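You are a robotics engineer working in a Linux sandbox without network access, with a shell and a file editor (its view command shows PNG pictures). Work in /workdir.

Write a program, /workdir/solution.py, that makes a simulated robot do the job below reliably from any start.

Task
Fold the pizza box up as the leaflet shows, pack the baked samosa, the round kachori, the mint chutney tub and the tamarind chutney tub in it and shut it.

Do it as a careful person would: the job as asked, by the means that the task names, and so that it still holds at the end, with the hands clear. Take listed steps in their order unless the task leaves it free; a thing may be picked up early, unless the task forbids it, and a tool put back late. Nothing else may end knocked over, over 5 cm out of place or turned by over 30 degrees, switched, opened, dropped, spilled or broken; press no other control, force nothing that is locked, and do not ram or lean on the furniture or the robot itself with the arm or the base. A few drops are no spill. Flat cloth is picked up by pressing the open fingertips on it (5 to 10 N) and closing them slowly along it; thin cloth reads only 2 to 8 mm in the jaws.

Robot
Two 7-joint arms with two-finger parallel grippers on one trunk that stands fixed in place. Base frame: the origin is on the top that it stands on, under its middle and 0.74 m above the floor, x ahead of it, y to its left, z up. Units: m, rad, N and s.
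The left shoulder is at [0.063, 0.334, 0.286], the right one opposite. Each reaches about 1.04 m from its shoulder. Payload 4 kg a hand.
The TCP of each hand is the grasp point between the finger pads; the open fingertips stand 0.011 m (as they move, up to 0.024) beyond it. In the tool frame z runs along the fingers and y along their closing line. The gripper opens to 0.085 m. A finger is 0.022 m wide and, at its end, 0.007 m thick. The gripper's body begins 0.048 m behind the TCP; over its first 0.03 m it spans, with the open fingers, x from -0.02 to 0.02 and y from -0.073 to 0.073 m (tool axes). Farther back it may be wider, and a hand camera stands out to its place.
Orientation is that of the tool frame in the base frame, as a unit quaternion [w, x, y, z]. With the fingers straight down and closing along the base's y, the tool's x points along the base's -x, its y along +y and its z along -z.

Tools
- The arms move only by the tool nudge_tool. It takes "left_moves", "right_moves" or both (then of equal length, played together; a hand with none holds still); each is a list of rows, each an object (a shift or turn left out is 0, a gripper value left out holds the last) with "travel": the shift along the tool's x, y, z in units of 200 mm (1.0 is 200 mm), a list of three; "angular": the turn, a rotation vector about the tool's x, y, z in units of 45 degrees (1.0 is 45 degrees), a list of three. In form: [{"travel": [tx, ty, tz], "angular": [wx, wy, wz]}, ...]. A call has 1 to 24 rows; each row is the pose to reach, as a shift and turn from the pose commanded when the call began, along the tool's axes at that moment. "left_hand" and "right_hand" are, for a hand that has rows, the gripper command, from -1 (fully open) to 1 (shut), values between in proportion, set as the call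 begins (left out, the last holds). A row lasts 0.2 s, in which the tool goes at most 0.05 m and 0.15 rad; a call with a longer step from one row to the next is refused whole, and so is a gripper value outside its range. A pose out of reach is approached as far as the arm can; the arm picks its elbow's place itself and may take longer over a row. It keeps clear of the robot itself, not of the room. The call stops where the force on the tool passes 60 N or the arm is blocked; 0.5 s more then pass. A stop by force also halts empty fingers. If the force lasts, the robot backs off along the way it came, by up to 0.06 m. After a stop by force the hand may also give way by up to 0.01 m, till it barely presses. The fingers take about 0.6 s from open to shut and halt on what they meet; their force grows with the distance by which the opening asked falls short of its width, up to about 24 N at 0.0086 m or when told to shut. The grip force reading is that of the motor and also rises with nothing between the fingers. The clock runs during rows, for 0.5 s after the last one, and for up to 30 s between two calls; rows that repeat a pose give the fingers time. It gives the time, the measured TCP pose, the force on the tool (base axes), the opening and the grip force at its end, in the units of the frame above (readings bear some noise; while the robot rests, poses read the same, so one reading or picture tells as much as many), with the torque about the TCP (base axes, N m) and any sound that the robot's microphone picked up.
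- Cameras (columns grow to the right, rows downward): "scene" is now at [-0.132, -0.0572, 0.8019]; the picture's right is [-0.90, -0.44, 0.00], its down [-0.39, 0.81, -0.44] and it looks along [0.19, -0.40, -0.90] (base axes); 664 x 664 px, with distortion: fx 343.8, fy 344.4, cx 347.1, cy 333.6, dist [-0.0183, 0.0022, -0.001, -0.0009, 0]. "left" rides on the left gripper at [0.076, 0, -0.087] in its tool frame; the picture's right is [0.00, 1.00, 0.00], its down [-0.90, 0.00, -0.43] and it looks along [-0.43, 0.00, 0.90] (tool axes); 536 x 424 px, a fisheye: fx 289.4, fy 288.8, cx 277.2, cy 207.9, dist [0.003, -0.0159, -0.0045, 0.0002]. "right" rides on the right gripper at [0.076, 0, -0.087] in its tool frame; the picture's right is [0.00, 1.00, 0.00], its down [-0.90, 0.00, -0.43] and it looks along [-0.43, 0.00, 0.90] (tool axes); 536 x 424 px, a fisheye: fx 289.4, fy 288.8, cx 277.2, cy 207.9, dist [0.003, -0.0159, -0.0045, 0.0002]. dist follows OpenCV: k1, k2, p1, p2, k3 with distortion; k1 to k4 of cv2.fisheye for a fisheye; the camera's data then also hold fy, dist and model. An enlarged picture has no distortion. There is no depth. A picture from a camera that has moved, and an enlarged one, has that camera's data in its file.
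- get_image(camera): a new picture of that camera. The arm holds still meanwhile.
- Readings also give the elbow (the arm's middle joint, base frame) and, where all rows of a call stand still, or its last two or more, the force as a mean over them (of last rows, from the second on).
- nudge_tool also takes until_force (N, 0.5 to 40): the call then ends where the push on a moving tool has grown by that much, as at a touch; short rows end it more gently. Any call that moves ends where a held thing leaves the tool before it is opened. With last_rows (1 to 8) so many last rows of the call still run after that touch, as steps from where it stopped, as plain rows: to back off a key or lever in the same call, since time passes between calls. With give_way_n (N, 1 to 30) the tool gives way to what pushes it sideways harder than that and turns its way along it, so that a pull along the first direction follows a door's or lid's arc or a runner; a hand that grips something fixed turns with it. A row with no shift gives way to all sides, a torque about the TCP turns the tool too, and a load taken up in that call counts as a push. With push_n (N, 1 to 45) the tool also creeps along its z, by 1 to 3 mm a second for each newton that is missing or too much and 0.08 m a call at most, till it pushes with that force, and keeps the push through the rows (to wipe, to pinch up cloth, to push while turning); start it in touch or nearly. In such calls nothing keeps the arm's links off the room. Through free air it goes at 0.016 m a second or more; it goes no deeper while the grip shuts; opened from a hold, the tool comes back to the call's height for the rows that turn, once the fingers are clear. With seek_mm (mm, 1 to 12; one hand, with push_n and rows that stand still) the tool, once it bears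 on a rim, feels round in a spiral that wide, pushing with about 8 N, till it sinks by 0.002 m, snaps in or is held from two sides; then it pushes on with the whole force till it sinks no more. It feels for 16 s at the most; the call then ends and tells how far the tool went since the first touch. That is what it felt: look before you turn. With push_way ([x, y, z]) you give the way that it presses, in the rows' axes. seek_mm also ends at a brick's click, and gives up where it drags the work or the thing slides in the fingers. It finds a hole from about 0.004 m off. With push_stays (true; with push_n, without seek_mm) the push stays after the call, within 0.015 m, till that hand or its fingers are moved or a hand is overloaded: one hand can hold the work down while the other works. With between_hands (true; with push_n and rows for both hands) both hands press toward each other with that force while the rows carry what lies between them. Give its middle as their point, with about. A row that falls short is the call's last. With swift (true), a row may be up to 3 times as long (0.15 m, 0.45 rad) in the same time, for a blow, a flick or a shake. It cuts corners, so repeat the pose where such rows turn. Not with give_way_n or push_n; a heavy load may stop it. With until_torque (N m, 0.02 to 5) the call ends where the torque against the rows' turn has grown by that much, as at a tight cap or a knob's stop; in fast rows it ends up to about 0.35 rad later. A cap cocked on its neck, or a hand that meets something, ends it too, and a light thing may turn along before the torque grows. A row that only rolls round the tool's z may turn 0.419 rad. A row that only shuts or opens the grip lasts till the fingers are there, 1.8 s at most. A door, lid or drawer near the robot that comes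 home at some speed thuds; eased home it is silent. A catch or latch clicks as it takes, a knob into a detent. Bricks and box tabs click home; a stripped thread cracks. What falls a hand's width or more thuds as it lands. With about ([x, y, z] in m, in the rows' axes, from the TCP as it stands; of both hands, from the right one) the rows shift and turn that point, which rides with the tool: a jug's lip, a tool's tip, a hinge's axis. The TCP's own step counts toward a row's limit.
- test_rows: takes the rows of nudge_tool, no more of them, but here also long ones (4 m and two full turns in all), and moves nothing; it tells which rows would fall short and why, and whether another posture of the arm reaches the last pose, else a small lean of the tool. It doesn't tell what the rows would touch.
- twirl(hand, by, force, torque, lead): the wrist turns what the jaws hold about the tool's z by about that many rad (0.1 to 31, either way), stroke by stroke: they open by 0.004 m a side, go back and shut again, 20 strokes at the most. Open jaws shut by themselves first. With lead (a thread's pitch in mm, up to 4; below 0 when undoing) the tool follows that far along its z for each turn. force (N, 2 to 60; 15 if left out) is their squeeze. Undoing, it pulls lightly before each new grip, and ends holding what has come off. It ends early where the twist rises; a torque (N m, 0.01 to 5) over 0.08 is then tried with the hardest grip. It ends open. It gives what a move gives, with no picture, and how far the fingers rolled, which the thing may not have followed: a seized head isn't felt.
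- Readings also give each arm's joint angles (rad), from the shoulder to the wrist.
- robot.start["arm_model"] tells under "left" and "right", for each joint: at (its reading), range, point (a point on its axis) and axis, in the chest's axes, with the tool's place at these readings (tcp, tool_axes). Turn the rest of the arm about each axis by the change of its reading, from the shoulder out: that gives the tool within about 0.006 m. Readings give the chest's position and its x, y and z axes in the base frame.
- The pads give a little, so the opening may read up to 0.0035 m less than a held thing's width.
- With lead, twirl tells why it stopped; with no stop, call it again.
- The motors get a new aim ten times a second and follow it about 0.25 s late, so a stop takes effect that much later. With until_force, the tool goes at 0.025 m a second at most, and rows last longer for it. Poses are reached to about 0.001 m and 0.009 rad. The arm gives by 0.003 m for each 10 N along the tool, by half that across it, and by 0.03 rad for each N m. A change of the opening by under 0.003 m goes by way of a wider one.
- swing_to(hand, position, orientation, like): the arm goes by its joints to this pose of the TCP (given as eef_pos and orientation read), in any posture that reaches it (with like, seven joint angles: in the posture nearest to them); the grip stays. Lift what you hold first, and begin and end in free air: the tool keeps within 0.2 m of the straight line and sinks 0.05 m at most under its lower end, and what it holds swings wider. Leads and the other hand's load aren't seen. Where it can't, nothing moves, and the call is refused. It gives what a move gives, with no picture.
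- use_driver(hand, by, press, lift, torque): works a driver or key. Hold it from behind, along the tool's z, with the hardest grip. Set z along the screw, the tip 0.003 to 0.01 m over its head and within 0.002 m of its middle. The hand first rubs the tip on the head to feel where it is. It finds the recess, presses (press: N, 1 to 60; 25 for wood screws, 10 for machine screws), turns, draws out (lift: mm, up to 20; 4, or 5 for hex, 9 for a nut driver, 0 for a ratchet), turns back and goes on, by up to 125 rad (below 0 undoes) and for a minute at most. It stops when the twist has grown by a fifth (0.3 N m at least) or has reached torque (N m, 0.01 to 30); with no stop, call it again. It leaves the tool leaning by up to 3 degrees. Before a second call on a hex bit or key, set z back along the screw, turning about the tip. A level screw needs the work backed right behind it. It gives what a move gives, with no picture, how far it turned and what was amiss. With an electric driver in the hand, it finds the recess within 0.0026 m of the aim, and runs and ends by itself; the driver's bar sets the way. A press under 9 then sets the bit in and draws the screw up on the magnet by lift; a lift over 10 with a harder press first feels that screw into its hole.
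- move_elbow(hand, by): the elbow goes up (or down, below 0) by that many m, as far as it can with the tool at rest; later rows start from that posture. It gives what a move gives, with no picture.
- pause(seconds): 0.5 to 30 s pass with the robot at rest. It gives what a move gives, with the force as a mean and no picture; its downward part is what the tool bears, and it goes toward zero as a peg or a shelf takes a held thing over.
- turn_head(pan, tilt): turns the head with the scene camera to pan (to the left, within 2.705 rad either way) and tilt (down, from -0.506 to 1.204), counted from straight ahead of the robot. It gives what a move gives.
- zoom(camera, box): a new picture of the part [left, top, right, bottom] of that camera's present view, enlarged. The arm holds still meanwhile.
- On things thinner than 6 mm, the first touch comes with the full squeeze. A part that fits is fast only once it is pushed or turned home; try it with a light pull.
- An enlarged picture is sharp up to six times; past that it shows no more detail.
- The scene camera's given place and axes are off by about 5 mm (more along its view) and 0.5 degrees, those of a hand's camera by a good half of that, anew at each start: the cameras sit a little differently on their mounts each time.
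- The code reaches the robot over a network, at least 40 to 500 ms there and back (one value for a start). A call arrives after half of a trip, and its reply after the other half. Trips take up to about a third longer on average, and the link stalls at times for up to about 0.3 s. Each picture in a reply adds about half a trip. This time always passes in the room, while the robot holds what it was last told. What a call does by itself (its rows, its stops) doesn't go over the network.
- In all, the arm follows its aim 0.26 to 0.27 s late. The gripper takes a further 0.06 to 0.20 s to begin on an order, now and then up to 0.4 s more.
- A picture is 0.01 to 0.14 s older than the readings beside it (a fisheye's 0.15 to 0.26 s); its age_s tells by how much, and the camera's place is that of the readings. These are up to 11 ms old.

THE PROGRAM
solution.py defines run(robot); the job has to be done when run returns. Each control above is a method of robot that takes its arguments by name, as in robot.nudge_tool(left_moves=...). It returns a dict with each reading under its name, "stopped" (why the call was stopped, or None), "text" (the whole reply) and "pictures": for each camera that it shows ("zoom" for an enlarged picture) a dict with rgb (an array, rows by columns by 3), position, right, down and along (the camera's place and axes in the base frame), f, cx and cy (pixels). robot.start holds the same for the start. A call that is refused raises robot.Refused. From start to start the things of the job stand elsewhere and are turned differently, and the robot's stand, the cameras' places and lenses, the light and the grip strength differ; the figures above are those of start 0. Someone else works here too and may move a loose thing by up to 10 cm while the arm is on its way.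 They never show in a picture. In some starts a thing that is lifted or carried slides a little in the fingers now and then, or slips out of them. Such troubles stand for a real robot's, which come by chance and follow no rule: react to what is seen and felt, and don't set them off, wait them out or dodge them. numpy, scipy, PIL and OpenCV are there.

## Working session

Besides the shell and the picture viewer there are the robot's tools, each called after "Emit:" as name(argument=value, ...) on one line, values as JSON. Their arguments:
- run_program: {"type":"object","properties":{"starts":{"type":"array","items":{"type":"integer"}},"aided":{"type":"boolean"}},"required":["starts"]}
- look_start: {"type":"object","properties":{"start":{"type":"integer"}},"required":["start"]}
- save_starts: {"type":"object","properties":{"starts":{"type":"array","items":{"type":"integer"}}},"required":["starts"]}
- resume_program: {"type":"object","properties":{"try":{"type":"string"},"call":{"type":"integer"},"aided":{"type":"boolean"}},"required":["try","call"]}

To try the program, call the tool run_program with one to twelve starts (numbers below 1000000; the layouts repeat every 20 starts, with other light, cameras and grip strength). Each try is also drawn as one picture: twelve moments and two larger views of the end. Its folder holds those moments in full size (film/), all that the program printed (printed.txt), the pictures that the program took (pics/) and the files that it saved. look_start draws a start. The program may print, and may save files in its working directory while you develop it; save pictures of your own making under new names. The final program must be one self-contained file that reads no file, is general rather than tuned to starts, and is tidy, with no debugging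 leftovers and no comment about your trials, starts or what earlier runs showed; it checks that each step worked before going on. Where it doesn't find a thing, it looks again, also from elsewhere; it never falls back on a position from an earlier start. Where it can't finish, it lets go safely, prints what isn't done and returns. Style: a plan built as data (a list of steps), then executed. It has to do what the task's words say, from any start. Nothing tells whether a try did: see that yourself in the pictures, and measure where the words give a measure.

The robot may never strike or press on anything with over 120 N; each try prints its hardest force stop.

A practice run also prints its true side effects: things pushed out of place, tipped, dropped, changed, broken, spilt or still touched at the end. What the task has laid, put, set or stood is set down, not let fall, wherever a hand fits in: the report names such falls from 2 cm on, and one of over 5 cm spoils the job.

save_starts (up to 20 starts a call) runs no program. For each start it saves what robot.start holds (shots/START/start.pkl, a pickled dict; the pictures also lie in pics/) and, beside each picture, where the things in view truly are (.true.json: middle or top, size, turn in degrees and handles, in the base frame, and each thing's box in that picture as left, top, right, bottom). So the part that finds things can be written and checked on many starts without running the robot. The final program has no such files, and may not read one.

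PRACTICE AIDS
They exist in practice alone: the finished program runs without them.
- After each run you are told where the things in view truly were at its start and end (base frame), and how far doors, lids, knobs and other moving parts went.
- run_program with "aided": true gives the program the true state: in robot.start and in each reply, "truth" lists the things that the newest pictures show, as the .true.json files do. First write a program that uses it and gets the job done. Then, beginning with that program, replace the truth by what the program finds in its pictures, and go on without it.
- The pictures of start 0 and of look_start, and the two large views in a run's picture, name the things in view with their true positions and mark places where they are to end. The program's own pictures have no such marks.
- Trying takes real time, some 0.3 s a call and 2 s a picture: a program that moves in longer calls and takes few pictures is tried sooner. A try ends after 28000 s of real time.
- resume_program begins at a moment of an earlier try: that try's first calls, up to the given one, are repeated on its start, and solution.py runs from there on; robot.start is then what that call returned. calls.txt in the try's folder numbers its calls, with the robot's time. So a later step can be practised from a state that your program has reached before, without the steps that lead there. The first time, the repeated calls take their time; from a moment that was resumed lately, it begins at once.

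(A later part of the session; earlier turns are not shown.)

```bash
cd /workdir/dev; cat src/40_scene.py src/50_plan.py
```

```text
# ---------------------------------------------------------------- the snacks

Snack = namedtuple("Snack", "radius height")
SNACKS = {"baked samosa": Snack(0.034, 0.026), "round kachori": Snack(0.028, 0.027),
          "mint chutney tub": Snack(0.024, 0.032), "tamarind chutney tub": Snack(0.024, 0.032)}
Sighting = namedtuple("Sighting", "name quality pose")
FINE = 0.0015


def level_grid(middle, half, step, z):
    offsets = np.arange(-half, half + step / 2, step)
    return np.stack(np.meshgrid(middle[0] + offsets, middle[1] + offsets, [z], indexing="ij"), -1)[:, :, 0]


def ring_mean(layer, inner, outer):
    radius = norm(level_grid((0, 0), FINE * np.ceil(outer / FINE), FINE, 0), axis=-1)
    ring = (radius >= inner) & (radius <= outer)
    return cv2.filter2D(layer, -1, np.float32(ring / ring.sum()))


def spot_tubs(photo, middle, half):
    """A tub shows a white rim round a green or a dark red top."""
    grid = level_grid(middle, half, FINE, SNACKS["mint chutney tub"].height)
    light, warmth, green, seen = photo.at(grid, "light", "warmth", "green", "open")
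    white = np.clip(light, -0.3, 1) - np.abs(warmth) - np.abs(green)
    score = ring_mean(white, 0.020, 0.023) - np.maximum(ring_mean(white, 0.027, 0.031), ring_mean(white, 0.006, 0.016))
    score *= ring_mean(seen, 0, 0.024) > 0.8
    greenness = ring_mean(green, 0.006, 0.016)
    for i, j in np.argwhere((score == ndimage.maximum_filter(score, 21)) & (score > 0.15)):
        name = "mint chutney tub" if greenness[i, j] > 0.12 else "tamarind chutney tub"
        yield Sighting(name, min(score[i, j] / 0.5, 1), shift(*grid[i, j, :2]))


def spot_pastries(photo, middle, half):
    """A pastry is an orange patch of the right size, round or three-cornered; a corner lies along its x."""
    grid = level_grid(middle, half, FINE, 0.012)
    pastry, warmth, green, seen = photo.at(grid, "pastry", "warmth", "green", "open")
    labels, count = ndimage.label(ndimage.binary_fill_holes(ndimage.binary_opening(pastry > 0.5, iterations=3)))
    cut = ndimage.binary_dilation(seen < 0.5, iterations=2, border_value=1)
    for label in np.flatnonzero(np.abs(np.bincount(labels.ravel()) * FINE ** 2 - 0.0021) < 0.0009):
        patch = labels == label
        centre = grid[patch].mean(0)
        spokes = (grid[patch] - centre) @ (1, 1j, 0)
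        oval, corners = [(spokes ** n).sum() / (np.abs(spokes) ** n).sum() for n in (2, 3)]
        hue = np.median(green[patch] / warmth[patch].clip(0.1))
        if cut[patch].any() or abs(oval) > 0.3 or hue > 0.3 or np.abs(spokes).max() > 0.043:
            continue
        name = "baked samosa" if abs(corners) > 0.17 else "round kachori"
        yield Sighting(name, 1 - abs(oval), shift(*centre[:2]) @ rz(np.degrees(np.angle(corners)) / 3))


def spot_snacks(photos, middle=None, half=0.33):
    """The pose of each snack that the photos agree on, taken from the photo that shows it best."""
    sightings = []
    for photo in photos:
        eye = photo.mount[:3, 3]
        window = eye + photo.mount[:3, 2] * eye[2] * 0.7 if middle is None else middle
        for sighting in itertools.chain(spot_tubs(photo, window, half), spot_pastries(photo, window, half)):
            steepness = unit(eye - sighting.pose[:3, 3])[2]
            sightings.append(sighting._replace(quality=sighting.quality * steepness ** 2))

    def support(one):
        return one.quality + sum(other.quality for other in sightings
                                 if other.name == one.name and norm(other.pose[:2, 3] - one.pose[:2, 3]) < 0.015)

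    return {sighting.name: sighting.pose for sighting in sorted(sightings, key=support)}


# ---------------------------------------------------------------- the room

CELL, TALLEST = 0.01, 0.28        # the map's grain, and the height above which nothing stands on the counter
GROUND = level_grid((0.2, -0.05), 1.15, CELL, 0)[45:-45]


def grey_of(photos, points):
    """The counter's colour: the coolest one that is common at these points."""
    colours = np.concatenate([rgb[seen > 0.99] for rgb, seen in (photo.at(points, "rgb", "open") for photo in photos)])
    warmth = np.log(colours[:, 0] / colours[:, 2])
    return np.median(colours[np.abs(warmth - np.percentile(warmth, 22)) < 0.03], axis=0)


class Scene:
    """What is known of the counter and of the things on it."""

    def __init__(self):
        self.box, self.snacks = Box(shift(z=-1)), {}
        self.bare = np.zeros(GROUND.shape[:2], bool)
        self.heights = np.zeros(GROUND.shape[:2])
        self.field = np.ones(GROUND.shape[:2] + (2,))
        self.to_wall, self.wall, self.edge = np.zeros(3), 1.0, -1.0

    def find_counter(self, photos):
        """The counter is a grey strip with the wall along one side and the floor beyond the other."""
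        views = np.array([photo.at(GROUND, "counter", "plain", "light", "open") for photo in photos])
        self.bare = ndimage.binary_opening(views[:, 0].max(0) > 0.9, iterations=2)
        near = norm(GROUND, axis=-1) < 0.97
        border = near & ndimage.binary_dilation(ndimage.binary_opening((views[:, 1].max(0) > 0.9) & ~self.bare, iterations=2), iterations=2)
        slopes = np.stack(np.gradient(ndimage.gaussian_filter(np.float32(self.bare), 1)), -1)[border]
        strips = []
        for across in np.c_[circle(720)[:360], np.zeros(360)]:
            rise = np.bincount(np.int32((GROUND[border] @ across + 1) / CELL), (slopes @ across[:2]) ** 3, 200)
            rise = ndimage.gaussian_filter1d(rise, 1)
            gains = np.tril(np.triu(rise[:, None] - rise, 60), 80)
            low, high = np.unravel_index(np.argmax(gains), gains.shape)
            strips.append((gains.max(), across, (low + 0.5) * CELL - 1, (high + 0.5) * CELL - 1))
        _, across, low, high = max(strips, key=lambda strip: strip[0])
        light = np.where(views[:, 3] > 0.99, views[:, 2], np.nan)
        beyond = [np.nanmedian(light[:, near & (np.abs(GROUND @ across - at) < 0.1)]) for at in (low - 0.15, high + 0.15)]
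        self.to_wall, self.wall, self.edge = (across, high, low) if beyond[1] > beyond[0] else (-across, -low, -high)
        self.bare &= (GROUND @ self.to_wall > self.edge) & (GROUND @ self.to_wall < self.wall)

    def find_blank(self, photos):
        """The flat box is the largest patch of card. Tells whether it was found."""
        card = np.max([photo.at(GROUND, "card")[0] for photo in photos], axis=0) > 0.5
        labels, _ = ndimage.label(ndimage.binary_opening(card & ~self.bare, iterations=6))
        if not labels.any():
            return False
        points = GROUND[labels == np.argmax(np.bincount(labels.ravel())[1:]) + 1]
        axis = np.linalg.svd(points - points.mean(0), full_matrices=False)[2][0]
        middle = shift(*points.mean(0)) @ rz(np.degrees(np.arctan2(axis[1], axis[0])))
        trials = [slide_to_fit(photos, Box(middle @ rz(turn) @ shift(y=-0.08)), 0.03) for turn in (90, -90)]
        box = refine(photos, max(trials, key=lambda trial: overlap(photos, trial)), {}, calibrate=True)
        if agreement(photos, box) > 0.7:
            self.box = box
        return self.box is box

    def is_packed(self, name):
        return self.box.angles["inner wall"] > 75 and np.abs((inv(self.box.pose) @ self.snacks[name])[:2, 3]).max() < 0.075

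    def snack_balls(self):
        return np.array([np.r_[pose[:2, 3], 0.016, 0.042] for pose in self.snacks.values()])

    def move_box(self, box):
        """Note the box's new place. What is packed goes with it."""
        self.snacks.update({name: box.pose @ inv(self.box.pose) @ pose for name, pose in self.snacks.items() if self.is_packed(name)})
        self.box = box

    def move_snacks(self, sightings, lost=None):
        """Take over the sightings that are near the known places and not of another snack. Returns those."""
        def near(pose, name, distance):
            return norm(pose[:2, 3] - self.snacks[name][:2, 3]) < distance

        believed = {name: pose for name, pose in sightings.items() if (name == lost or near(pose, name, 0.13))
                    and not any(near(pose, other, 0.03) for other in SNACKS if other not in sightings)}
        self.snacks.update(believed)
        return believed

    def carve(self, photos):
        """Map what else stands on the counter: space is empty where a camera sees through it."""
        levels = np.arange(0, TALLEST + CELL, CELL)
        voxels = GROUND[:, :, None] + levels[:, None] * (0, 0, 1)
        empty, seen = voxels @ self.to_wall < self.edge + 2 * CELL, False
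        for photo in photos:
            blank = ndimage.binary_dilation(silhouette(photo, self.box), iterations=4)
            counter = photo.counter | (blank & (photo.card | photo.dull)) | (photo.cover(self.snack_balls()) & photo.open)
            eye, pixels = photo.mount[:3, 3], photo.project(voxels)
            on_ground = eye + (voxels - eye) * eye[2] / (eye[2] - voxels[..., 2:])
            floor = on_ground @ self.to_wall < self.edge + 2 * CELL
            for clear, where in ((counter, True), (counter | photo.dull, floor)):
                empty |= where & (photo.sample(ndimage.binary_opening(clear, iterations=2), pixels) > 0.5)
            seen = seen | (photo.sample(photo.open, pixels) > 0.99)
        heights = CELL * np.cumprod(seen & ~empty, axis=2).sum(2)
        self.fill(ndimage.grey_closing(ndimage.grey_opening(heights, 2), 3))

    def fill(self, heights):
        self.heights = heights = heights * (norm(GROUND, axis=-1) > 0.085)
        self.field = ndimage.distance_transform_edt(np.arange(0, 0.45, CELL) >= heights[..., None], CELL) - CELL

    def inland(self, points):
        """How far points lie inside the counter's edge."""
        return points @ self.to_wall - self.edge

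    def clutter(self, points):
        """How far points are from the wall and from the mapped things."""
        cells = np.moveaxis((points - GROUND[0, 0]) / CELL, -1, 0)
        return np.minimum(ndimage.map_coordinates(self.field, cells, order=1, mode="nearest"),
                          self.wall - points @ self.to_wall)

    def distance(self, points, skip=()):
        """How far points are from everything but the box, the counter and the snacks to skip."""
        nearest = self.clutter(points)
        for name, pose in self.snacks.items():
            if name not in skip:
                aside = norm(points[..., :2] - pose[:2, 3], axis=-1) - SNACKS[name].radius
                over = points[..., 2] - SNACKS[name].height - pose[2, 3]
                nearest = np.minimum(nearest, np.hypot(aside.clip(0), over.clip(0)) + np.maximum(aside, over).clip(None, 0))
        return nearest


# ---------------------------------------------------------------- choosing hands and routes

Choice = namedtuple("Choice", "score hand style poses balls")
Stance = namedtuple("Stance", "pose joints balls")
Move = namedtuple("Move", "hand rows width")
APART = 0.02                     # the least gap between the two arms
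SNUG = 0.005                     # the least gap between an arm and anything else
ROOMY = 0.03                     # a gap beyond which more room is of no use


class Ways:
    """The ways for a hand to do something: path(*style) for all combinations of styles (value: cost)."""

    def __init__(self, path, styles, width=0.0):
        self.styles, self.width = list(itertools.product(*styles)), width
        self.costs = np.array([sum(options[value] for options, value in zip(styles, style)) for style in self.styles])
        self.poses = np.array([path(*style) for style in self.styles])
        knuckles = hand_at(self.poses, width)[..., 4:, 2] - hand_balls(width)[4:, 3]
        self.room = knuckles.min((1, 2)) + 0.012

    def avoiding(self, boxes, touched=(), slack=0.0, first_ball=0):
        """Keep the hand off all panels of these boxes but the touched ones."""
        centres, radii = hand_at(self.poses, self.width)[..., first_ball:, :], hand_balls(self.width)[first_ball:, 3]
        for box in boxes:
            self.room = np.minimum(self.room, (box.distance(centres, touched) - radii).min((1, 2)) + slack)
        return self


def crossings(start, goal, height, bow):
    """Rows up to a height, across in a bow away from the robot, and down, with the wrist turning either way."""
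    top = [raised(pose, max(0, height - pose[2, 3])) for pose in (start, goal)]
    for turns in (0, -np.sign(wrap(lean_and_yaw(goal)[1] - lean_and_yaw(start)[1]))):
        across = line(*top, 0.036 if bow else 0.046, turns)
        arch = bow * np.sin(np.linspace(0, np.pi, len(across) + 1))[1:]
        yield ((line(start, top[0]) if top[0][2, 3] > start[2, 3] else [])
               + [shift(out) @ pose for out, pose in zip(arch, across)]
               + (line(top[1], goal) if top[1][2, 3] > goal[2, 3] else []))


class Planner:
    """Finds which hand does what, and collision-free routes there."""

    def __init__(self, rig, scene):
        self.rig, self.scene = rig, scene

    def room(self, hand, balls, skip=()):
        """Least gap of each posture (..., b, 4) from the robot's body, the clutter and the snacks."""
        gap = (self.scene.distance(balls[..., :3], skip) - balls[..., 3]).min(-1)
        for fixed, near in ((np.r_[TRUNK, self.rig.arms[OTHER[hand]].stub], 2), (self.rig.arms[hand].stub, 10)):
            moving = balls[..., :-near, :]
            gap = np.minimum(gap, gaps(moving.reshape(-1, *moving.shape[-2:]), fixed[None]).reshape(gap.shape))
        return gap

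    def rank(self, hand, ways, origin=np.eye(4), skip=(), keep=12, allowed=None):
        """The best of the ways, laid out from an origin, that this hand can reach with room to spare."""
        arm, poses = self.rig.arms[hand], origin @ ways.poses
        elbows, spare = arm.elbow_up(poses)
        spare = spare.min(1)
        fit = np.flatnonzero((spare > 0.005) & (ways.room > SNUG) & (allowed(poses) if allowed else True))
        if not len(fit):
            return []
        balls = arm.balls(poses[fit], elbows[fit], ways.width)
        room = np.minimum(self.room(hand, balls, skip).min(1), ways.room[fit])
        scores = np.minimum(room, ROOMY) + np.minimum(spare[fit], ROOMY) / 2 - ways.costs[fit]
        return [Choice(scores[i], hand, ways.styles[fit[i]], poses[fit[i]], balls[i])
                for i in np.argsort(-scores) if room[i] > SNUG][:keep]

    def pairs(self, fold, origin, skip=()):
        """(score, worker's choice, holder's choice) for all that go together, the best first."""
        def off_the_brink(poses):
            low = tips(poses)[..., 2] < 0.008
            return ~(low & (np.abs(self.scene.inland(tips(poses)) + 0.017) < 0.018)).any(1)

        def supported(poses):
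            return self.scene.inland(tips(poses[:, -1])) > fold.footing

        found = []
        for hand in HANDS:
            workers = self.rank(hand, fold.work, origin, skip, 12, off_the_brink)
            holders = workers and self.rank(OTHER[hand], fold.holds, origin, skip, 120, supported)
            if holders:
                bodies = np.array([choice.balls[-1] for choice in holders])
                for worker in workers:
                    apart = gaps(worker.balls[fold.together], bodies).min(0) - APART
                    scores = np.minimum(apart, ROOMY) + [choice.score for choice in holders]
                    found += [(worker.score + scores[i], worker, holders[i])
                              for i in np.argsort(-np.where(apart > 0, scores, -1))[:2] if apart[i] > 0]
        return sorted(found, key=lambda pair: -pair[0])

    def stances(self):
        return {hand: Stance(self.rig.aim[hand], self.rig.joints(hand), self.rig.balls(hand)) for hand in HANDS}

    def route(self, stances, hand, poses, width, load=0.0):
        """A move of one hand to poses[0], with the elbow lifted there, after which the other poses can follow, and the stances then.

        load is how far something held hangs below the TCP. Without such a move the result is None.
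        """
        start, goal, side = stances[hand].pose, poses[0], 1 if hand == "left" else -1
        arches = ((0, 0), (0.16, 0), (0.16, 0.12), (0.23, 0), (0.23, 0.12), (0.30, 0), (0.30, 0.12), (0.38, 0))
        direct = [rows for height, bow in arches for rows in crossings(start, goal, height, bow)]
        found = self.best_route(stances, hand, direct, poses, width, load)
        if not found:
            steps = (-0.1 * start[:3, 2], (0, 0.12 * side, 0.04), (0.1, 0.05 * side, 0.04))
            found = self.best_route(stances, hand, [
                line(start, shift(*step) @ start) + rows for step in steps for height in (0.16, 0.32)
                for rows in crossings(shift(*step) @ start, goal, height, 0)], poses, width, load)
        return found

    def best_route(self, stances, hand, routes, poses, width, load):
        arm, goal, tail = self.rig.arms[hand], poses[0], through(poses[0], poses[1:], 0.1)
        count = max(map(len, routes))
        lifting, count = range(count, count + 6), count + 6
        paths = np.array([rows + [goal] * (count - len(rows)) + tail for rows in routes])
        joints, elbows, misses = arm.follow(stances[hand].joints, paths, lifting)
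        balls = arm.balls(paths, elbows, width)
        moving = balls[:, :count]
        cargo = paths[:, :count, :3, 3] - (0, 0, load / 2)
        gap = np.minimum(self.room(hand, moving), (self.scene.box.distance(moving[..., :3]) - moving[..., 3]).min(-1))
        gap = np.minimum(gap, np.minimum(self.scene.box.distance(cargo), self.scene.distance(cargo)) - 1.2 * load)
        apart = gaps(balls.reshape(-1, *balls.shape[2:]), stances[OTHER[hand]].balls[None]).reshape(len(routes), -1)
        apart -= APART + np.minimum(apart[:, :1] - APART - 0.012, 0) * (np.arange(apart.shape[1]) < 3)
        tight_ends = [least - 0.012 + 0.15 * norm(paths[:, :count, :3, 3] - end[:3, 3], axis=-1)
                      for least, end in ((gap[:, :1], stances[hand].pose), (gap[:, -1:].clip(0), goal))]
        gap = np.minimum(gap - np.minimum(*tight_ends).clip(None, 0), apart[:, :count] + 0.004).clip(None, ROOMY)
        slack = (arm.limits[:, 1] - np.abs(joints))[..., [0, 2, 4, 6]].min(2)
        good = ((misses.max(1) < 0.004) & (gap.min(1) > 0.008) & (apart.min(1) > -0.004)
                & (slack[:, count - 1:].min(1) > 0.15) & (np.abs(np.diff(joints, axis=1)).max((1, 2)) < 0.5))
        if not good.any():
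            return None
        merit = (np.sort(gap, axis=1)[:, :4].mean(1) + 0.02 * np.minimum(slack.min(1), 0.5)
                 - [0.0004 * len(rows) for rows in routes])
        best = np.argmax(np.where(good, merit, -np.inf))
        after = Stance(poses[-1], joints[best, -1], balls[best, -1])
        return Move(hand, routes[best], None if load else width), {**stances, hand: after}

    def parkings(self, stances, hand):
        """Moves to places high up on the hand's own side, with the stances after them."""
        side = 1 if hand == "left" else -1
        for x, y in ((0.42, 0.30), (0.38, 0.55), (0.25, 0.72), (0.50, 0.12)):
            for yaw in (0, 90 * side, -90 * side):
                found = self.route(stances, hand, [shift(x, side * y, 0.34) @ rz(yaw) @ DOWN], 0.0)
                if found:
                    yield found
                    break

    def approaches(self, stances, hand, poses, width, load=0.0):
        """Lists of moves that bring a hand to poses[0], the other making way if it has to, and the stances after."""
        for aside, before in itertools.chain([(None, stances)], self.parkings(stances, OTHER[hand])):
            found = self.route(before, hand, poses, width, load)
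            if found:
                yield [aside] * bool(aside) + [found[0]], found[1]
```

```bash
cd /workdir/dev; cat src/60_folds.py
```

```text
# ---------------------------------------------------------------- two hands on the box

HOLD_FORCE = 40.0                # with which the holding hand presses the box on the counter
GENTLY = 0.004                   # length of a row that lands a finger on something hard


class Grip:
    """One hand at work on the box. Its poses and forces are in the box's frame."""

    def __init__(self, rig, choice, origin):
        self.rig, self.hand, self.style, self.origin = rig, choice.hand, choice.style, origin
        self.way_in, self.way_out = list(inv(origin) @ choice.poses), []

    def go(self, poses, stride=0.046):
        self.rig.go(self.hand, self.origin @ np.array(poses), stride=stride)

    def aim(self):
        return inv(self.origin) @ self.rig.aim[self.hand]

    def pose(self):
        return inv(self.origin) @ self.rig.pose(self.hand)

    def force(self):
        return self.rig.force(self.hand) @ self.origin[:3, :3]

    def land(self):
        """Set the shut fingers down at the end of the way in."""
        *above, spot = self.way_in
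        self.way_out = self.way_in[::-1]
        self.go(above[1:] + line(above[-1], raised(spot, -0.012), 1.5 * GENTLY), stride=0.025)
        if self.force()[2] < 3:
            raise Failed("the box was not felt under the holding hand")

    def leave(self):
        if self.way_out:
            self.rig.move(self.hand, self.origin @ np.array(self.way_out), stride=0.04)

    def brace(self, sideways=(0, 0), down=HOLD_FORCE):
        """Press down, and lean against a sideways push that the other hand is going to give."""
        for _ in range(4):
            force = self.force()
            excess = force - (*sideways, down)
            if norm(excess) < 4:
                break
            self.way_out.insert(0, self.aim())
            give = np.clip((self.pose() - self.aim())[2, 3] / max(force[2], 3), 0.0003, 0.001)
            grown = force[:2] * max(1, down / max(force[2], 10)) - sideways
            self.go([shift(*np.clip(np.r_[grown / 1600, excess[2] * give], -0.015, 0.015)) @ self.aim()], stride=0.008)

    def bear_down(self, force, seconds):
        """Press straight down with about this force for a while: a crease sets the more, the longer it is held."""
        for _ in range(4):
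            missing = force - self.force()[2]
            if missing < 0.15 * force:
                break
            self.go([raised(self.aim(), -missing / 2900)], stride=0.005)
        self.rig.call("pause", seconds=seconds)

    def catch_edge(self, finger, reach, push):
        """Slide a fingertip along the counter till it pushes on a panel's edge with about this force.

        finger(u, z) is the tool u out and z up from the panel's crease. Returns the edge's u, how far
        the aim lies beyond it, and the z that keeps the fingertip on the counter.
        """
        down, lean = -0.003, (push - 3) / STIFFNESS + 0.003
        outward = (finger(1, 0) - finger(0, 0))[:3, 3]
        self.go([finger(reach + 0.009, z) for z in (0.012, 0.005, 0.002, 0, down)], stride=0.03)
        down += np.clip((self.force()[2] - 4) / STIFFNESS, -0.0015, 0.001)
        for _ in range(4):
            self.go([finger(reach - lean, down)], stride=GENTLY)
            force = self.force() @ outward
            if force > 0.9 * push:
                edge = reach + (self.pose() - finger(reach, 0))[:3, 3] @ outward
                return edge, edge - reach + lean, down
            lean += min((1.1 * push - force) / STIFFNESS * 1.4, 0.006)
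        raise Failed("the panel's edge was not felt")

    def lift_edge(self, finger, reach, push, scrub):
        """Lift a panel that lies flat to 65 degrees.

        Friction on the edge lifts it at first, by the angle scrub. The panel then springs back to a
        little above the counter, and the fingertip takes it again, now from below its edge.
        """
        edge, lean, down = self.catch_edge(finger, reach, push)

        def arc(inward, sink, angles):
            return [finger((edge - inward) * cos(a), max((edge - inward) * sin(a) - sink, down)) for a in angles]

        clear = finger(edge + 0.005, 0.3 * reach * sin(scrub))
        self.go(arc(lean, 0.002, scrub * np.array([0, 0.2, 0.45, 0.7, 1, 1, 0.65]))
                + [clear] + line(clear, finger(edge + 0.005, down), 0.8 * GENTLY))
        self.go([finger(edge, down)] + arc(0.8 * lean, 0.0045, (0, 8, 14, 21)) + arc(0.5 * lean, 0.0045, (30, 41, 53, 65)))
        if self.force() @ (finger(1, 0) - finger(0, 0))[:3, 3] < 0.08 / reach:
            raise Failed("its edge slipped off the finger")


# ---------------------------------------------------------------- the folds
# A style lists the values that a pose may be varied by, each with its cost in metres of clearance.

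LEANS = {0: 0, 12: 0.004, -12: 0.004, 24: 0.012, -24: 0.012}
STOOPS = {0: 0, 9: 0.007, 18: 0.022}
FLIPS = {1: 0, -1: 0}
TURNS = dict.fromkeys(range(0, 360, 30), 0)
TILTS = {15: 0, 27: 0.001, 37: 0.003, 46: 0.005, 55: 0.009}


def poker(spot, lean, stoop, flip):
    """The shut tool with its narrow side facing along -x of the spot and its lowest corner on the spot."""
    return (spot @ rx(lean) @ ry(-stoop) @ shift(PAD_HALF, PAD_THICK * np.sign(lean), tip_length(0))
            @ rz(90 + 90 * flip) @ DOWN)


def presser(turn, tilt):
    """The shut tool, tilted towards a heading, with its lowest edge at the origin."""
    return rz(turn) @ ry(tilt) @ DOWN @ shift(PAD_HALF * np.sign(tilt), 0, -tip_length(0))


class Fold:
    """A fold that one hand makes while the other holds the box down, planned in the box's frame.

    A kind of fold says by which styles and path the working hand goes, which panels it touches, where the
    other may press, what states the box passes through, and which outcomes a look has to tell apart,
    the wanted one first.
    """

    footing = 0.03               # how far inside the counter's edge the holding hand must press
    together = slice(None)       # the working hand's poses that the holding hand has to be clear of
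    remedy = ()                  # the kind of fold that is made again when this one fails

    def __init__(self, name, angles):
        self.name, self.box = name, Box(np.eye(4), angles)
        self.held, self.crease, self.reach = self.box, self.box.crease(name), length_of(name)
        self.describe()
        self.passes = [self.held] + [self.held.folded(state) for state in self.states]
        self.bulk = np.concatenate([box.points() for box in self.passes])

    def work(self):
        return Ways(self.path, self.styles).avoiding([self.held], self.touched, slack=0.012, first_ball=4)

    def holds(self):
        def path(spot, turn, tilt):
            return [shift(*spot, CARD + z) @ presser(turn, tilt) for z in (0.075, 0.012, 0)]

        return Ways(path, [self.spots, TURNS, TILTS]).avoiding(self.passes, ["floor"])

    def finger(self, style, u, z):
        """The tool with its fingertip u out and z up from the crease."""
        return poker(self.crease @ shift(u, style[0], z), *style[1:4])

    def take_hold(self, holder):
        holder.land()
        holder.brace(-6 * self.crease[:2, 0])

    def is_made(self, angles):
        return angles[self.name] > self.least


class Flap(Fold):
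    """A flat panel is lifted by its edge and pressed right over; it springs back by about half."""

    def on_arc(self, style, angle):
        radius = self.reach - 0.0085
        return self.finger(style, radius * cos(angle) + 0.0015 * sin(angle), radius * sin(angle) - 0.0015 * cos(angle))

    def path(self, *style):
        return [self.finger(style, self.reach + 0.01, 0.08), self.finger(style, self.reach + 0.01, 0),
                self.on_arc(style, 90), self.on_arc(style, self.most), raised(self.on_arc(style, 90), 0.05)]

    def lift(self, worker):
        style = worker.style
        if self.box.angles[self.name] < 22:
            worker.lift_edge(functools.partial(self.finger, style), self.reach, 15, 32)
        else:
            worker.go([self.finger(style, self.reach + 0.01, 0.008)] + [self.on_arc(style, a) for a in range(13, 66, 13)], 0.03)


class Side(Flap):
    most, least = 175, 80

    def describe(self):
        ears = [self.name.replace("side", end + " ear") for end in ("front", "back")]
        self.touched = [self.name] + ears
        self.styles = [{0: 0, 0.03: 0.006, -0.03: 0.006, 0.06: 0.015, -0.06: 0.015}, LEANS, STOOPS, FLIPS]
        self.spots = {(-self.crease[0, 0] * x, y): 0.3 * abs(y) for x in (0.01, 0.04) for y in (-0.03, 0, 0.03)}
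        self.states = [{self.name: angle, **dict.fromkeys(ears, -35 * (angle > 90))} for angle in (50, 92, 160)]
        self.outcomes = [self.states[1]] + [{self.name: angle} for angle in (0, 15, 35, 60)]

    def make(self, worker, holder):
        style = worker.style
        self.lift(worker)
        worker.go([self.on_arc(style, a) for a in (78, 92, 106, 120, 134)]
                  + [self.finger(style, -0.042, 0.022), self.finger(style, -0.049, 0.010)])
        worker.bear_down(28, 7.5)
        worker.go([self.finger(style, -0.046, 0.006), self.finger(style, -0.044, 0.018)], stride=0.015)
        worker.go([self.on_arc(style, a) for a in range(145, 60, -13)] + [self.finger(style, 0.03, 0.1)])


class Wing(Flap):
    """The holding hand presses the lid flat, which rocks the tray up behind it."""

    most, rest, least = 168, 100, 85

    def describe(self):
        box = self.box.folded({"lid": self.box.angles["lid"] / 2})
        self.held = box.moved(box.folded({"back wall": 0, "lid": 0}).panels()["lid"] @ inv(box.panels()["lid"]))
        self.crease, self.touched = self.held.crease(self.name), [self.name, "lid"]
        side = round(self.crease[0, 0])
        self.styles = [{-side * y: 0.2 * abs(y + 0.01) for y in (0.01, -0.01, -0.035)}, LEANS, STOOPS, FLIPS]
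        self.states = [{self.name: angle} for angle in (self.rest, self.most)]
        self.outcomes = [{self.name: angle} for angle in (self.rest, 0, 0.25 * self.rest, 0.5 * self.rest)]

    def holds(self):
        wall, lid = self.box.angles["back wall"], self.box.angles["lid"]
        slopes = [(a, lid) for a in np.linspace(wall + 22, 0, 7)] + [(0, 4), (0, 0)]
        lids = [self.box.folded({"back wall": a, "lid": b}).panels()["lid"] for a, b in slopes]

        def path(spot, turn, tilt):
            return [shift(*place(pose, (*spot, CARD / 2))) @ presser(turn, tilt) for pose in lids]

        ways = Ways(path, [{(0.085, 0): 0, (0.085, 0.015): 0.001, (0.085, -0.015): 0.001}, TURNS, TILTS])
        return ways.avoiding(self.passes, ["lid", "back wall"])

    def make(self, worker, holder):
        style = worker.style
        self.lift(worker)
        worker.go([self.on_arc(style, a) for a in [*range(78, self.most, 14), self.most]])
        if self.most > 160:
            worker.bear_down(14, 3)
        worker.go([self.on_arc(style, a) for a in np.arange(self.most - 14, 0.36 * self.most, -13)]
                  + [self.finger(style, 0.045, 0.05), self.finger(style, 0.045, 0.1)])


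class LidFlap(Wing):
    """The flap gets only half a fold: its spring against the front wall is what keeps the lid shut."""

    most, rest, least = 110, 53, 35


class Ear(Fold):
    """An ear is swept round almost to its side wall, so that it springs back to about square.

    The fingertip keeps low and turns with the ear: a higher push would tip the wall and jam the ear.
    """

    most, seconds, rest, least = 162, 0, 84, 55

    def describe(self):
        self.side, self.end = (1 if "right" in self.name else -1), (-1 if "front" in self.name else 1)
        self.first = 20 if self.box.angles[self.name] > 70 else -68
        self.touched = [self.name, PANELS[self.name].parent]
        self.styles = [{(0, 0): 0.004, (10, 0): 0, (20, 0): 0, (30, 0): 0.004, (20, 10): 0.008, (30, 10): 0.008}, FLIPS]
        self.spots = {(x, -self.end * y): 0 for x in (-0.04, 0, 0.04) for y in (0, 0.03)}
        self.states = [{self.name: angle} for angle in (self.rest, 30, 125)]
        self.outcomes = [{self.name: angle} for angle in (self.rest, -35, -15, 10)]

    def finger(self, style, angle, radius=0.038, z=0.007):
        (lean, inward), flip = style
        side, end = self.side, self.end
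        along, normal = np.array([-side * sin(angle), end * cos(angle), 0]), np.array([side * cos(angle), end * sin(angle), 0])
        turn = rx(-end * lean) @ ry(-side * inward) @ rz(side * end * np.clip(angle, -25, 140) + 90 + 90 * flip) @ DOWN
        depth, low = np.abs(np.array([normal, (0, 0, 1)]) @ turn[:3, :2]) @ (PAD_HALF, PAD_THICK)
        tip = (side * 0.0915, end * 0.0935, z + low) + radius * along + (depth + CARD / 2) * normal
        return shift(*tip) @ turn @ shift(z=-tip_length(0))

    def path(self, *style):
        return ([self.finger(style, self.first, 0.05, z) for z in (0.08, 0.007)]
                + [self.finger(style, a) for a in np.linspace(max(self.first, 0), self.most, 4)] + [self.finger(style, 60, z=0.08)])

    def take_hold(self, holder):
        holder.land()
        holder.brace()

    def make(self, worker, holder):
        finger = functools.partial(self.finger, worker.style)
        worker.go([finger(self.first, 0.05), finger(self.first + 18, 0.044)]
                  + [finger(a) for a in [*range(self.first + 34, self.most, 14), self.most]], stride=0.03)
        if self.seconds:
            worker.rig.call("pause", seconds=self.seconds)
        worker.go([finger(a) for a in range(146, 60, -14)] + [finger(60, z=0.08)], stride=0.03)


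class FirmEar(Ear):
    """A back ear is set past square, so that it cannot hold the back wall down.

    That takes a push which the side walls stand only after the front wall has locked them.
    """

    most, seconds, rest = 172, 6, 98


class Front(Fold):
    """The front wall is stood up and the inner wall rolled down over the ears till its tabs click in."""

    span = 0.1067                # from the front crease to the inner wall's edge
    least = 75

    def describe(self):
        self.touched = FRONT_STRIP
        self.styles = [{0: 0}, LEANS, {0: 0}, FLIPS]
        self.spots = {(x, y): 0.04 * abs(x) for x in (-0.04, 0, 0.04) for y in (0.025, 0.05)}
        self.states = [dict(zip(FRONT_STRIP, angles)) for angles in ((45, 0, 0), (90, 10, 10), (90, 70, 50))]
        self.outcomes = [dict(zip(FRONT_STRIP, angles)) for angles in ((90, 90, 90), (0, 0, 0), (20, 8, 8), (35, 20, 20), (48, 46, 45))]
        self.outcomes[0].update({side + part: 90 for side in HANDS for part in (" side", " front ear")})

    def stroke(self, style, *points):
        return [self.finger(style, u / 1000, z / 1000) for u, z in points]

    def path(self, *style):
        return self.stroke(style, (117, 100), (117, 0), (60, 70), (-21, 90), (-59, 32), (-28, 14), (-40, 100))

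    def make(self, worker, holder):
        stroke = functools.partial(self.stroke, worker.style)
        if self.box.angles["wall top"] > 30:
            worker.go(stroke((50, 62), (25, 62), (13, 65), (0, 68), (-20, 66), (-35, 58), (-44, 48), (-50, 36)), stride=0.02)
        else:
            if self.box.angles["front wall"] < 12:
                worker.lift_edge(functools.partial(self.finger, worker.style), self.span, 12, 24)
            else:
                worker.go(stroke((117, 6), (95, 12), (85, 40), (65, 65), (40, 84)), stride=0.03)
            worker.go(stroke(*ROLL_PATH), stride=0.012)
        worker.go(stroke((-56, 18), (-47, 9), (-42, 5)), stride=0.012)
        self.drive_home(worker, holder, stroke)

    def drive_home(self, worker, holder, stroke):
        """The tabs scrape over the floor, and the box gives way a little: the holding hand tells how far."""
        origin, anchor = worker.origin, tips(holder.pose())

        def follow():
            worker.origin = origin @ shift(*(tips(holder.pose()) - anchor)[:2])

        holder.brace((0, -12))
        for u, z in ((-35, 5), (-26, 13), (-20, 17), (-14, 20), (-9, 22), (-4, 24)):
            follow()
            worker.go(stroke((u, z)), stride=0.005)
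            follow()
            if place(inv(self.crease), tips(worker.pose()))[0] + PAD_HALF > -0.0105 or norm(worker.force()) > 42:
                break
        worker.go(stroke((-30, z - 5), (-40, 30), (-40, 75)), stride=0.02)
        holder.brace(down=25)
        follow()
        worker.go(stroke((-15, 75), (-15, 59), (-15, 55), (-15, 52), (-15, 49)), stride=0.02)
        if worker.force()[2] > 4:
            worker.bear_down(20, 0.5)
        worker.go(stroke((-16, 60), (-16, 120)))


ROLL_PATH = ((12, 90), (-20, 92), (-38, 82), (-44, 64), (-50, 46), (-68, 36))


class Lid(Fold):
    """The back wall and the lid are stood up; they spring back more than half way.

    Friction on its edge lifts the lid off the counter, so that a slanting finger gets under it.
    """

    hinge, span = length_of("back wall"), length_of("lid") + length_of("flap")
    least, remedy = 10, FirmEar

    def describe(self):
        self.touched = ["flap", "lid"]
        self.styles = [{0: 0, 0.04: 0.004, -0.04: 0.004}, LEANS, FLIPS, {35: 0, 25: 0.008}]
        self.spots = {(x, y): 0.04 * abs(x) for x in (-0.04, 0, 0.04) for y in (-0.04, -0.01)}
        self.states = [{"back wall": angle, "lid": 26} for angle in (0, 40, 80)]
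        self.outcomes = [{"back wall": wall, "lid": lid, "flap": flap} for wall, lid, flap in ((26, 15, 11), (0, 0, 0), (0, 10, 8), (0, 28, 11), (0, 50, 11))]

    def finger(self, style, u, z):
        return poker(self.crease @ shift(self.hinge + u, style[0], z), style[1], 0, style[2])

    def under(self, style, wall, lid=None, radius=0.208, below=0.015):
        lid = min(14 + wall, 24) if lid is None else lid
        u, z = self.hinge * cos(wall) + radius * cos(wall + lid), self.hinge * sin(wall) + radius * sin(wall + lid)
        return poker(self.crease @ shift(u, style[0], z - below * cos(wall + lid)), style[1], -style[3], style[2])

    def path(self, *style):
        under = functools.partial(self.under, style)
        return [self.finger(style, self.span + 0.01, 0.08), self.finger(style, self.span + 0.01, 0), under(0, 0, self.span + 0.02, -0.03),
                under(30), under(60), under(92), under(20, radius=self.span + 0.03, below=-0.02)]

    def make(self, worker, holder):
        finger, under, span = functools.partial(self.finger, worker.style), functools.partial(self.under, worker.style), self.span
        if self.box.angles["lid"] < 9:
            edge, lean, down = worker.catch_edge(finger, span, 9)

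            def arc(inward, angles):
                return [finger((edge - inward) * cos(a), max((edge - inward) * sin(a) - 0.003, down)) for a in angles]

            worker.go(arc(lean, (1.5, 5, 10, 17, 25, 34, 27)) + arc(0, [18]) + arc(-0.007, [11]), stride=0.035)
        slant = 2 * PAD_HALF * sin(worker.style[3]) + 0.004
        worker.go([under(0, 0, span + 0.03, -0.028), under(0, 0, span + 0.02, -slant), under(0, 0, 0.21, -slant)]
                  + [under(a) for a in (0, 10, 20, 32, 44, 56, 68, 80, 88, 92, 92, 92)], stride=0.035)
        worker.go([under(a) for a in range(80, 19, -12)]
                  + [under(18, radius=span + 0.03), under(20, radius=span + 0.03, below=-0.06)], stride=0.04)


class Shut(Fold):
    """One hand swings the lid over and presses it down. The other stops the box from sliding, then tucks the flap in."""

    footing, together = -np.inf, slice(-2, None)

    def describe(self):
        self.first = min(self.box.angles["back wall"] + 0.8 * self.box.angles["lid"], 56)
        self.touched = LID_STRIP
        self.styles = [LEANS, {0: 0, -10: 0.004}, FLIPS]
        self.states = [self.swung(angle) for angle in (60, 90, 120, 150, 180)]
        self.outcomes = [{"back wall": wall, "lid": lid, "flap": flap} for wall, lid, flap in
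                         ((89, 93, 87), (20, 10, 53), (40, 25, 55), (50, 45, 58), (70, 60, 60), (88, 70, 70))]

    @staticmethod
    def swung(angle):
        wall = min(90, angle, 50 + (angle - 50) * 0.68)
        return {"back wall": wall, "lid": angle - wall}

    def behind(self, style, angle, radius=None, below=None):
        """The finger on the back of the lid at this angle, on its edge at first and then nearer its hinge."""
        radius = radius or np.interp(angle, (88, 98, 128, 160), (length_of("lid"), 0.16, 0.125, 0.1))
        below = (0.018 * (angle < 90) if below is None else below) - 2 * PAD_HALF * max(0, sin(angle - 180 - style[1]))
        lid = self.box.folded(self.swung(angle)).panels()["lid"]
        return poker(shift(*place(lid, (radius, 0, -CARD / 2)) - (0, 0, below)) @ rz(90), *style)

    @staticmethod
    def before(style, y, z):
        return poker(shift(0, y, z - 2 * PAD_HALF * sin(style[1])) @ rz(-90), *style)

    def path(self, *style):
        return [self.behind(style, self.first, 0.205, below) for below in (-0.07, 0.025)] + [self.behind(style, a) for a in (60, 88, 130, 180)]

    def holds(self):
        def path(*style):
            return [self.before(style, y, z) for y, z in ((-0.125, 0.11), (-0.125, 0.025), (-0.14, 0.085), (-0.068, 0.059))]

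        return Ways(path, [LEANS, {-10: 0, -20: 0.004}, FLIPS]).avoiding([self.box], slack=0.012, first_ball=4)

    def is_made(self, angles):
        return angles["back wall"] + angles["lid"] > 174

    def take_hold(self, holder):
        holder.way_out = [self.before(holder.style, -0.13, 0.12)]
        holder.go([self.before(holder.style, y, 0.025) for y in (-0.125, -0.1)], stride=0.025)

    def make(self, worker, holder):
        behind, before = functools.partial(self.behind, worker.style), functools.partial(self.before, holder.style)

        def crease_at(angle):
            return 0.095 + length_of("lid") * cos(angle)

        worker.go([worker.way_in[1]] + [behind(a) for a in [*np.linspace(self.first, 58, 4), *range(68, 119, 10)]], stride=0.025)
        holder.go([before(-0.125, 0.03), before(-0.14, 0.085)], stride=0.025)
        worker.go([behind(a) for a in (128, 138, 148, 160)], stride=0.02)
        holder.go([before(-0.112, 0.077), before(-0.098, 0.065), before(crease_at(160) + 0.008, 0.059)], stride=0.012)
        for angle, over in ((166, 0.008), (171, 0.007), (176, 0.003)):
            holder.go([before(crease_at(angle) + over, 0.059)], stride=0.006)
            worker.go([behind(angle)], stride=0.006)
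        holder.go([before(-0.115, 0.062), before(-0.125, 0.12)], stride=0.02)
        worker.go([behind(180)], stride=0.006)
        worker.bear_down(14, 2)
        worker.go([behind(180, below=-0.01), behind(180, below=-0.1)], stride=0.02)
```

```bash
cd /workdir/dev; cat src/70_schedule.py
```

```text
# ---------------------------------------------------------------- moving things about

SLANTS = {0: 0, 15: 0.002, -15: 0.002, 30: 0.006, -30: 0.006}
WALL_GRIP = 0.04                 # opening with which the jaws come down over a wall
GRASP, HOVER = 0.027, 0.09       # height of the TCP at a snack, and how far above that a snack is carried
LOOSE, LOAD = 0.066, 0.03        # opening that frees a snack, and how far a snack hangs below the TCP


@functools.cache
def fingertip(turn, tilt):
    return shift(y=0.06, z=CARD) @ presser(turn, tilt)


@functools.cache
def wall_grip(side, lean, flip):
    return shift(side * 0.093, 0, 0.022) @ rx(lean) @ shift(z=tip_length(0)) @ rz(90 * flip) @ DOWN


def walls_up(box):
    return {side: 0 for side, name in ((1, "right side"), (-1, "left side")) if box.angles[name] > 70}


def effort(start, goal):
    return norm(goal[:2, 3] - start[:2, 3]) + 0.002 * abs(wrap(heading(goal) - heading(start)))


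def track(start, goal, count):
    """The poses of a thing that slides straight from start to goal."""
    turn, travel = wrap(heading(goal) - heading(start)), goal[:3, 3] - start[:3, 3]
    return np.array([shift(*start[:3, 3] + s * travel) @ rz(heading(start) + s * turn) for s in np.linspace(0, 1, count)])


def slide_ways(box, goal):
    """Ways to slide the box: by a wall in the jaws or, while it is flat, under the fingertips."""
    stops = np.array([raised(box.pose, 0.08), *track(box.pose, goal, 5), raised(goal, 0.08)])
    if walls_up(box):
        return Ways(lambda *style: stops @ wall_grip(*style), [walls_up(box), LEANS, FLIPS], WALL_GRIP)
    return Ways(lambda *style: stops @ fingertip(*style), [TURNS, SLANTS])


def jaw_ways(spot, turns, width):
    """Ways for the jaws to come down on a spot and go up again."""
    def path(turn, tilt):
        return [spot @ shift(z=GRASP + z) @ turns[turn] @ ry(tilt) @ DOWN for z in (HOVER, 0, HOVER)]

    return Ways(path, [dict.fromkeys(range(len(turns)), 0), {tilt: 3 * cost for tilt, cost in SLANTS.items()}], width)


ROUND_GRASPS = [rz(turn) for turn in range(0, 360, 45)]
CORNER_GRASPS = [rz(corner) @ shift(0.004) @ rz(turn) for corner in (0, 120, 240) for turn in (90, -90)]


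# ---------------------------------------------------------------- the plan

Step = namedtuple("Step", "stage kind name")
PLAN = [                         # the steps of one stage may come in any order; those without a kind pack a snack
    Step(1, Side, "left side"), Step(1, Side, "right side"),
    Step(2, Ear, "left front ear"), Step(2, Ear, "right front ear"),
    Step(2, Ear, "left back ear"), Step(2, Ear, "right back ear"),
    Step(3, Front, "front wall"),
    Step(4, FirmEar, "left back ear"), Step(4, FirmEar, "right back ear"),
    Step(5, Lid, "back wall"),
    Step(6, Wing, "left wing"), Step(6, Wing, "right wing"), Step(6, LidFlap, "flap"),
    Step(7, None, "baked samosa"), Step(8, None, "round kachori"),
    Step(9, None, "mint chutney tub"), Step(10, None, "tamarind chutney tub"),
    Step(11, Shut, "lid"),
]
SLOTS = {name: shift(0.036 * x, 0.036 * y, CARD) for name, (x, y) in zip(SNACKS, ((-1, 1), (1, -1), (1, 1), (-1, -1)))}

Visit = namedtuple("Visit", "merit legs pose steps zone")
Mishap = namedtuple("Mishap", "step pose")


def gap_to(zone, places):
    """How far places on the counter are from a zone of discs (x, y, radius)."""
    return (cdist(places[..., :2], zone[:, :2]) - zone[:, 2]).min(1)


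def footprint(points):
    return np.c_[points[:, :2], np.full(len(points), 0.02)]


class Scheduler:
    """Works out where the box has to lie for each step. It leaves the snacks out of account: they can be moved."""

    def __init__(self, planner):
        self.planner, self.scene, self.mishaps = planner, planner.scene, []
        self.columns = np.array([TRUNK[0, :2]] + [arm.shoulder[:2] for arm in planner.rig.arms.values()])
        wanted = {step: step.kind(step.name, {}).outcomes[0] for step in PLAN if step.kind}
        self.folds = {step: step.kind(step.name, [item for other in wanted for item in wanted[other].items()
                                                  if other != step and other.stage <= step.stage]) for step in wanted}

    def clearance(self, points, poses):
        """How far the box's points are, at each pose, from the clutter, the robot's columns and from toppling off.

        Card that lies flat passes under the columns.
        """
        placed = points @ poses[:, :3, :3].swapaxes(1, 2) + poses[:, None, :3, 3]
        columns = norm(placed[:, points[:, 2] > 0.008, None, :2] - self.columns, axis=-1).min(1, initial=1) - 0.055
        footing = np.minimum(self.scene.inland(poses[:, :3, 3]) - 0.04, self.scene.inland(placed.mean(1)) - 0.03)
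        return np.c_[self.scene.clutter(placed).min(1), columns, footing]

    def can_slide(self, box, goal):
        gap = self.clearance(box.shape(), track(box.pose, goal, int(effort(box.pose, goal) / 0.015) + 2))
        if (gap < np.minimum(0.008, gap[0] - 0.003)).any():
            return False
        ways = slide_ways(box, goal)
        return any(choice.score > 0.02 for hand in HANDS for choice in self.planner.rank(hand, ways, skip=SNACKS, keep=1))

    def places(self, box):
        """Places that the box can be slid to, the nearest first, as (effort, poses on the way). Flat, it is not turned."""
        dice = np.random.default_rng(len(self.mishaps))
        count, turn = (2000, 120) if walls_up(box) else (6000, 0)
        scatter = dice.normal(size=(count, 3)) * dice.uniform(0.05, 1, (count, 1)) * (0.3, 0.5, turn)
        poses = np.array([shift(x, y) @ box.pose @ rz(turn) for x, y, turn in scatter])
        poses = poses[self.clearance(box.shape(), poses).min(1) > 0.012]
        _, spread = np.unique(np.round(np.c_[poses[:, :2, 3] / 0.025, poses[:, :2, 0] * 5]), axis=0, return_index=True)
        tree = [(0.0, [box.pose])]
        yield tree[0]
        for pose in sorted(poses[spread], key=lambda pose: effort(box.pose, pose)):
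            links = sorted((spent + 0.15 + effort(way[-1], pose), effort(way[-1], pose), i) for i, (spent, way) in enumerate(tree))
            for spent, _, i in links[:3] + sorted(links[3:], key=lambda link: link[1])[:2]:
                if self.can_slide(Box(tree[i][1][-1], box.angles), pose):
                    tree.append((spent, tree[i][1] + [pose]))
                    yield tree[-1]
                    break

    def prospect(self, step, pose):
        """How well a step can be done with the box at this pose, and the zone that has to be free of snacks for it."""
        fold = self.folds[step]
        pairs = self.clearance(fold.bulk, pose[None]).min() > 0.004 and self.planner.pairs(fold, pose, SNACKS)
        if not pairs:
            return -1, None
        score, worker, holder = pairs[0]
        balls = np.r_[worker.balls.reshape(-1, 4), holder.balls.reshape(-1, 4)]
        zone = np.r_[footprint(place(pose, fold.bulk)), balls[balls[:, 2] - balls[:, 3] < 0.05][:, [0, 1, 3]]]
        return score - 0.025 * sum(mishap.step == step and effort(mishap.pose, pose) < 0.05 for mishap in self.mishaps), zone

    def visit(self, box, spent, way, todo, least):
        """What can be done after the box has been slid this way: as many of the next steps as score enough."""
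        steps, scores, zones = [], [], []
        for _, stage in itertools.groupby(todo, key=lambda step: step.stage):
            stage = list(stage)
            for step in stage:
                score, zone = self.prospect(step, way[-1])
                if score > least:
                    steps, scores, zones = steps + [step], scores + [score], zones + [zone]
            if not set(stage) <= set(steps):
                break
        if not steps:
            return None
        zones += [footprint(place(pose, box.shape())) for leg in zip(way, way[1:])
                  for pose in track(*leg, int(effort(*leg) / 0.04) + 2)]
        zone = np.concatenate(zones)
        snacks = np.array([pose[:2, 3] for pose in self.scene.snacks.values()])
        merit = (len(steps) + 10 * np.mean(scores) + 10 * min(scores) - spent * (2 if walls_up(box) else 4)
                 - 0.3 * (gap_to(zone, snacks) < 0.045).sum() - (gap_to(zone, self.columns) < 0.035).sum())
        return Visit(merit, way[1:], way[-1], steps, zone)

    def schedule(self, todo):
        """The visits that get these steps done. The snacks are packed where the box is going to be shut."""
        box, visits, folds = self.scene.box, [], [step for step in todo if step.kind]
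        while folds:
            for least in (0.055, 0.0):
                found = filter(None, (self.visit(box, spent, way, folds, least) for spent, way in self.places(box)))
                visit = max(itertools.islice(found, 25), key=lambda visit: visit.merit, default=None)
                if visit:
                    break
            else:
                if visits:
                    return visits
                raise Failed(f"there is no place where the hands can work on the {folds[0].name}")
            box = Box(visit.pose, box.angles)
            for step in visit.steps:
                box = box.folded(self.folds[step].outcomes[0])
            folds = [step for step in folds if step not in visit.steps]
            visits.append(visit._replace(steps=[step for step in todo if step in visit.steps or not (step.kind or folds)]))
        return visits

    def transfers(self, name, start, goal):
        """(score, pick, put) for the ways to take a snack from start to goal, the best first."""
        grasps = CORNER_GRASPS if name == "baked samosa" else ROUND_GRASPS
        ends = [(jaw_ways(spot, turns, width).avoiding([self.scene.box], ["floor"], slack=0.004))
                for spot, turns, width in ((start, grasps, OPEN), (goal, ROUND_GRASPS, LOOSE))]
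        found = []
        for hand in HANDS:
            picks, puts = [self.planner.rank(hand, ways, skip=[name], keep=40) for ways in ends]
            found += [(pick.score + put.score - 0.01 * effort(pick.poses[0], put.poses[0]), pick, put)
                      for pick in picks for put in puts if pick.style[1] == put.style[1]]
        return sorted(found, key=lambda transfer: -transfer[0])

    def parking(self, name, zones, slot):
        """A free spot for a snack, outside as many of the zones as may be, from which it can go on to its slot."""
        scene, start = self.scene, self.scene.snacks[name]
        spots = GROUND[::3, ::3].reshape(-1, 3)
        spots = spots[(scene.inland(spots) > 0.05) & (scene.distance(spots + (0, 0, 0.02), [name]) > 0.06)
                      & (cdist(spots[:, :2], self.columns).min(1) > 0.11) & (norm(spots - start[:3, 3], axis=1) < 1)
                      & (gap_to(np.r_[zones[0], footprint(scene.box.points())], spots) > 0.06)]
        costs = (norm(spots - start[:3, 3], axis=1) + norm(spots - slot[:3, 3], axis=1)
                 + sum(0.5 * (gap_to(zone, spots) < 0.06) for zone in zones))
        found = []
        for i in np.argsort(costs):
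            there = self.transfers(name, start, shift(*spots[i]))
            if there:
                onward = self.transfers(name, shift(*spots[i]), slot)
                found.append((10 * there[0][0] + 10 * (onward[0][0] if onward else 0) - costs[i], i))
            if len(found) == 12:
                break
        if not found:
            raise Failed(f"there is no free spot for the {name}")
        return shift(*spots[max(found)[1]])
```

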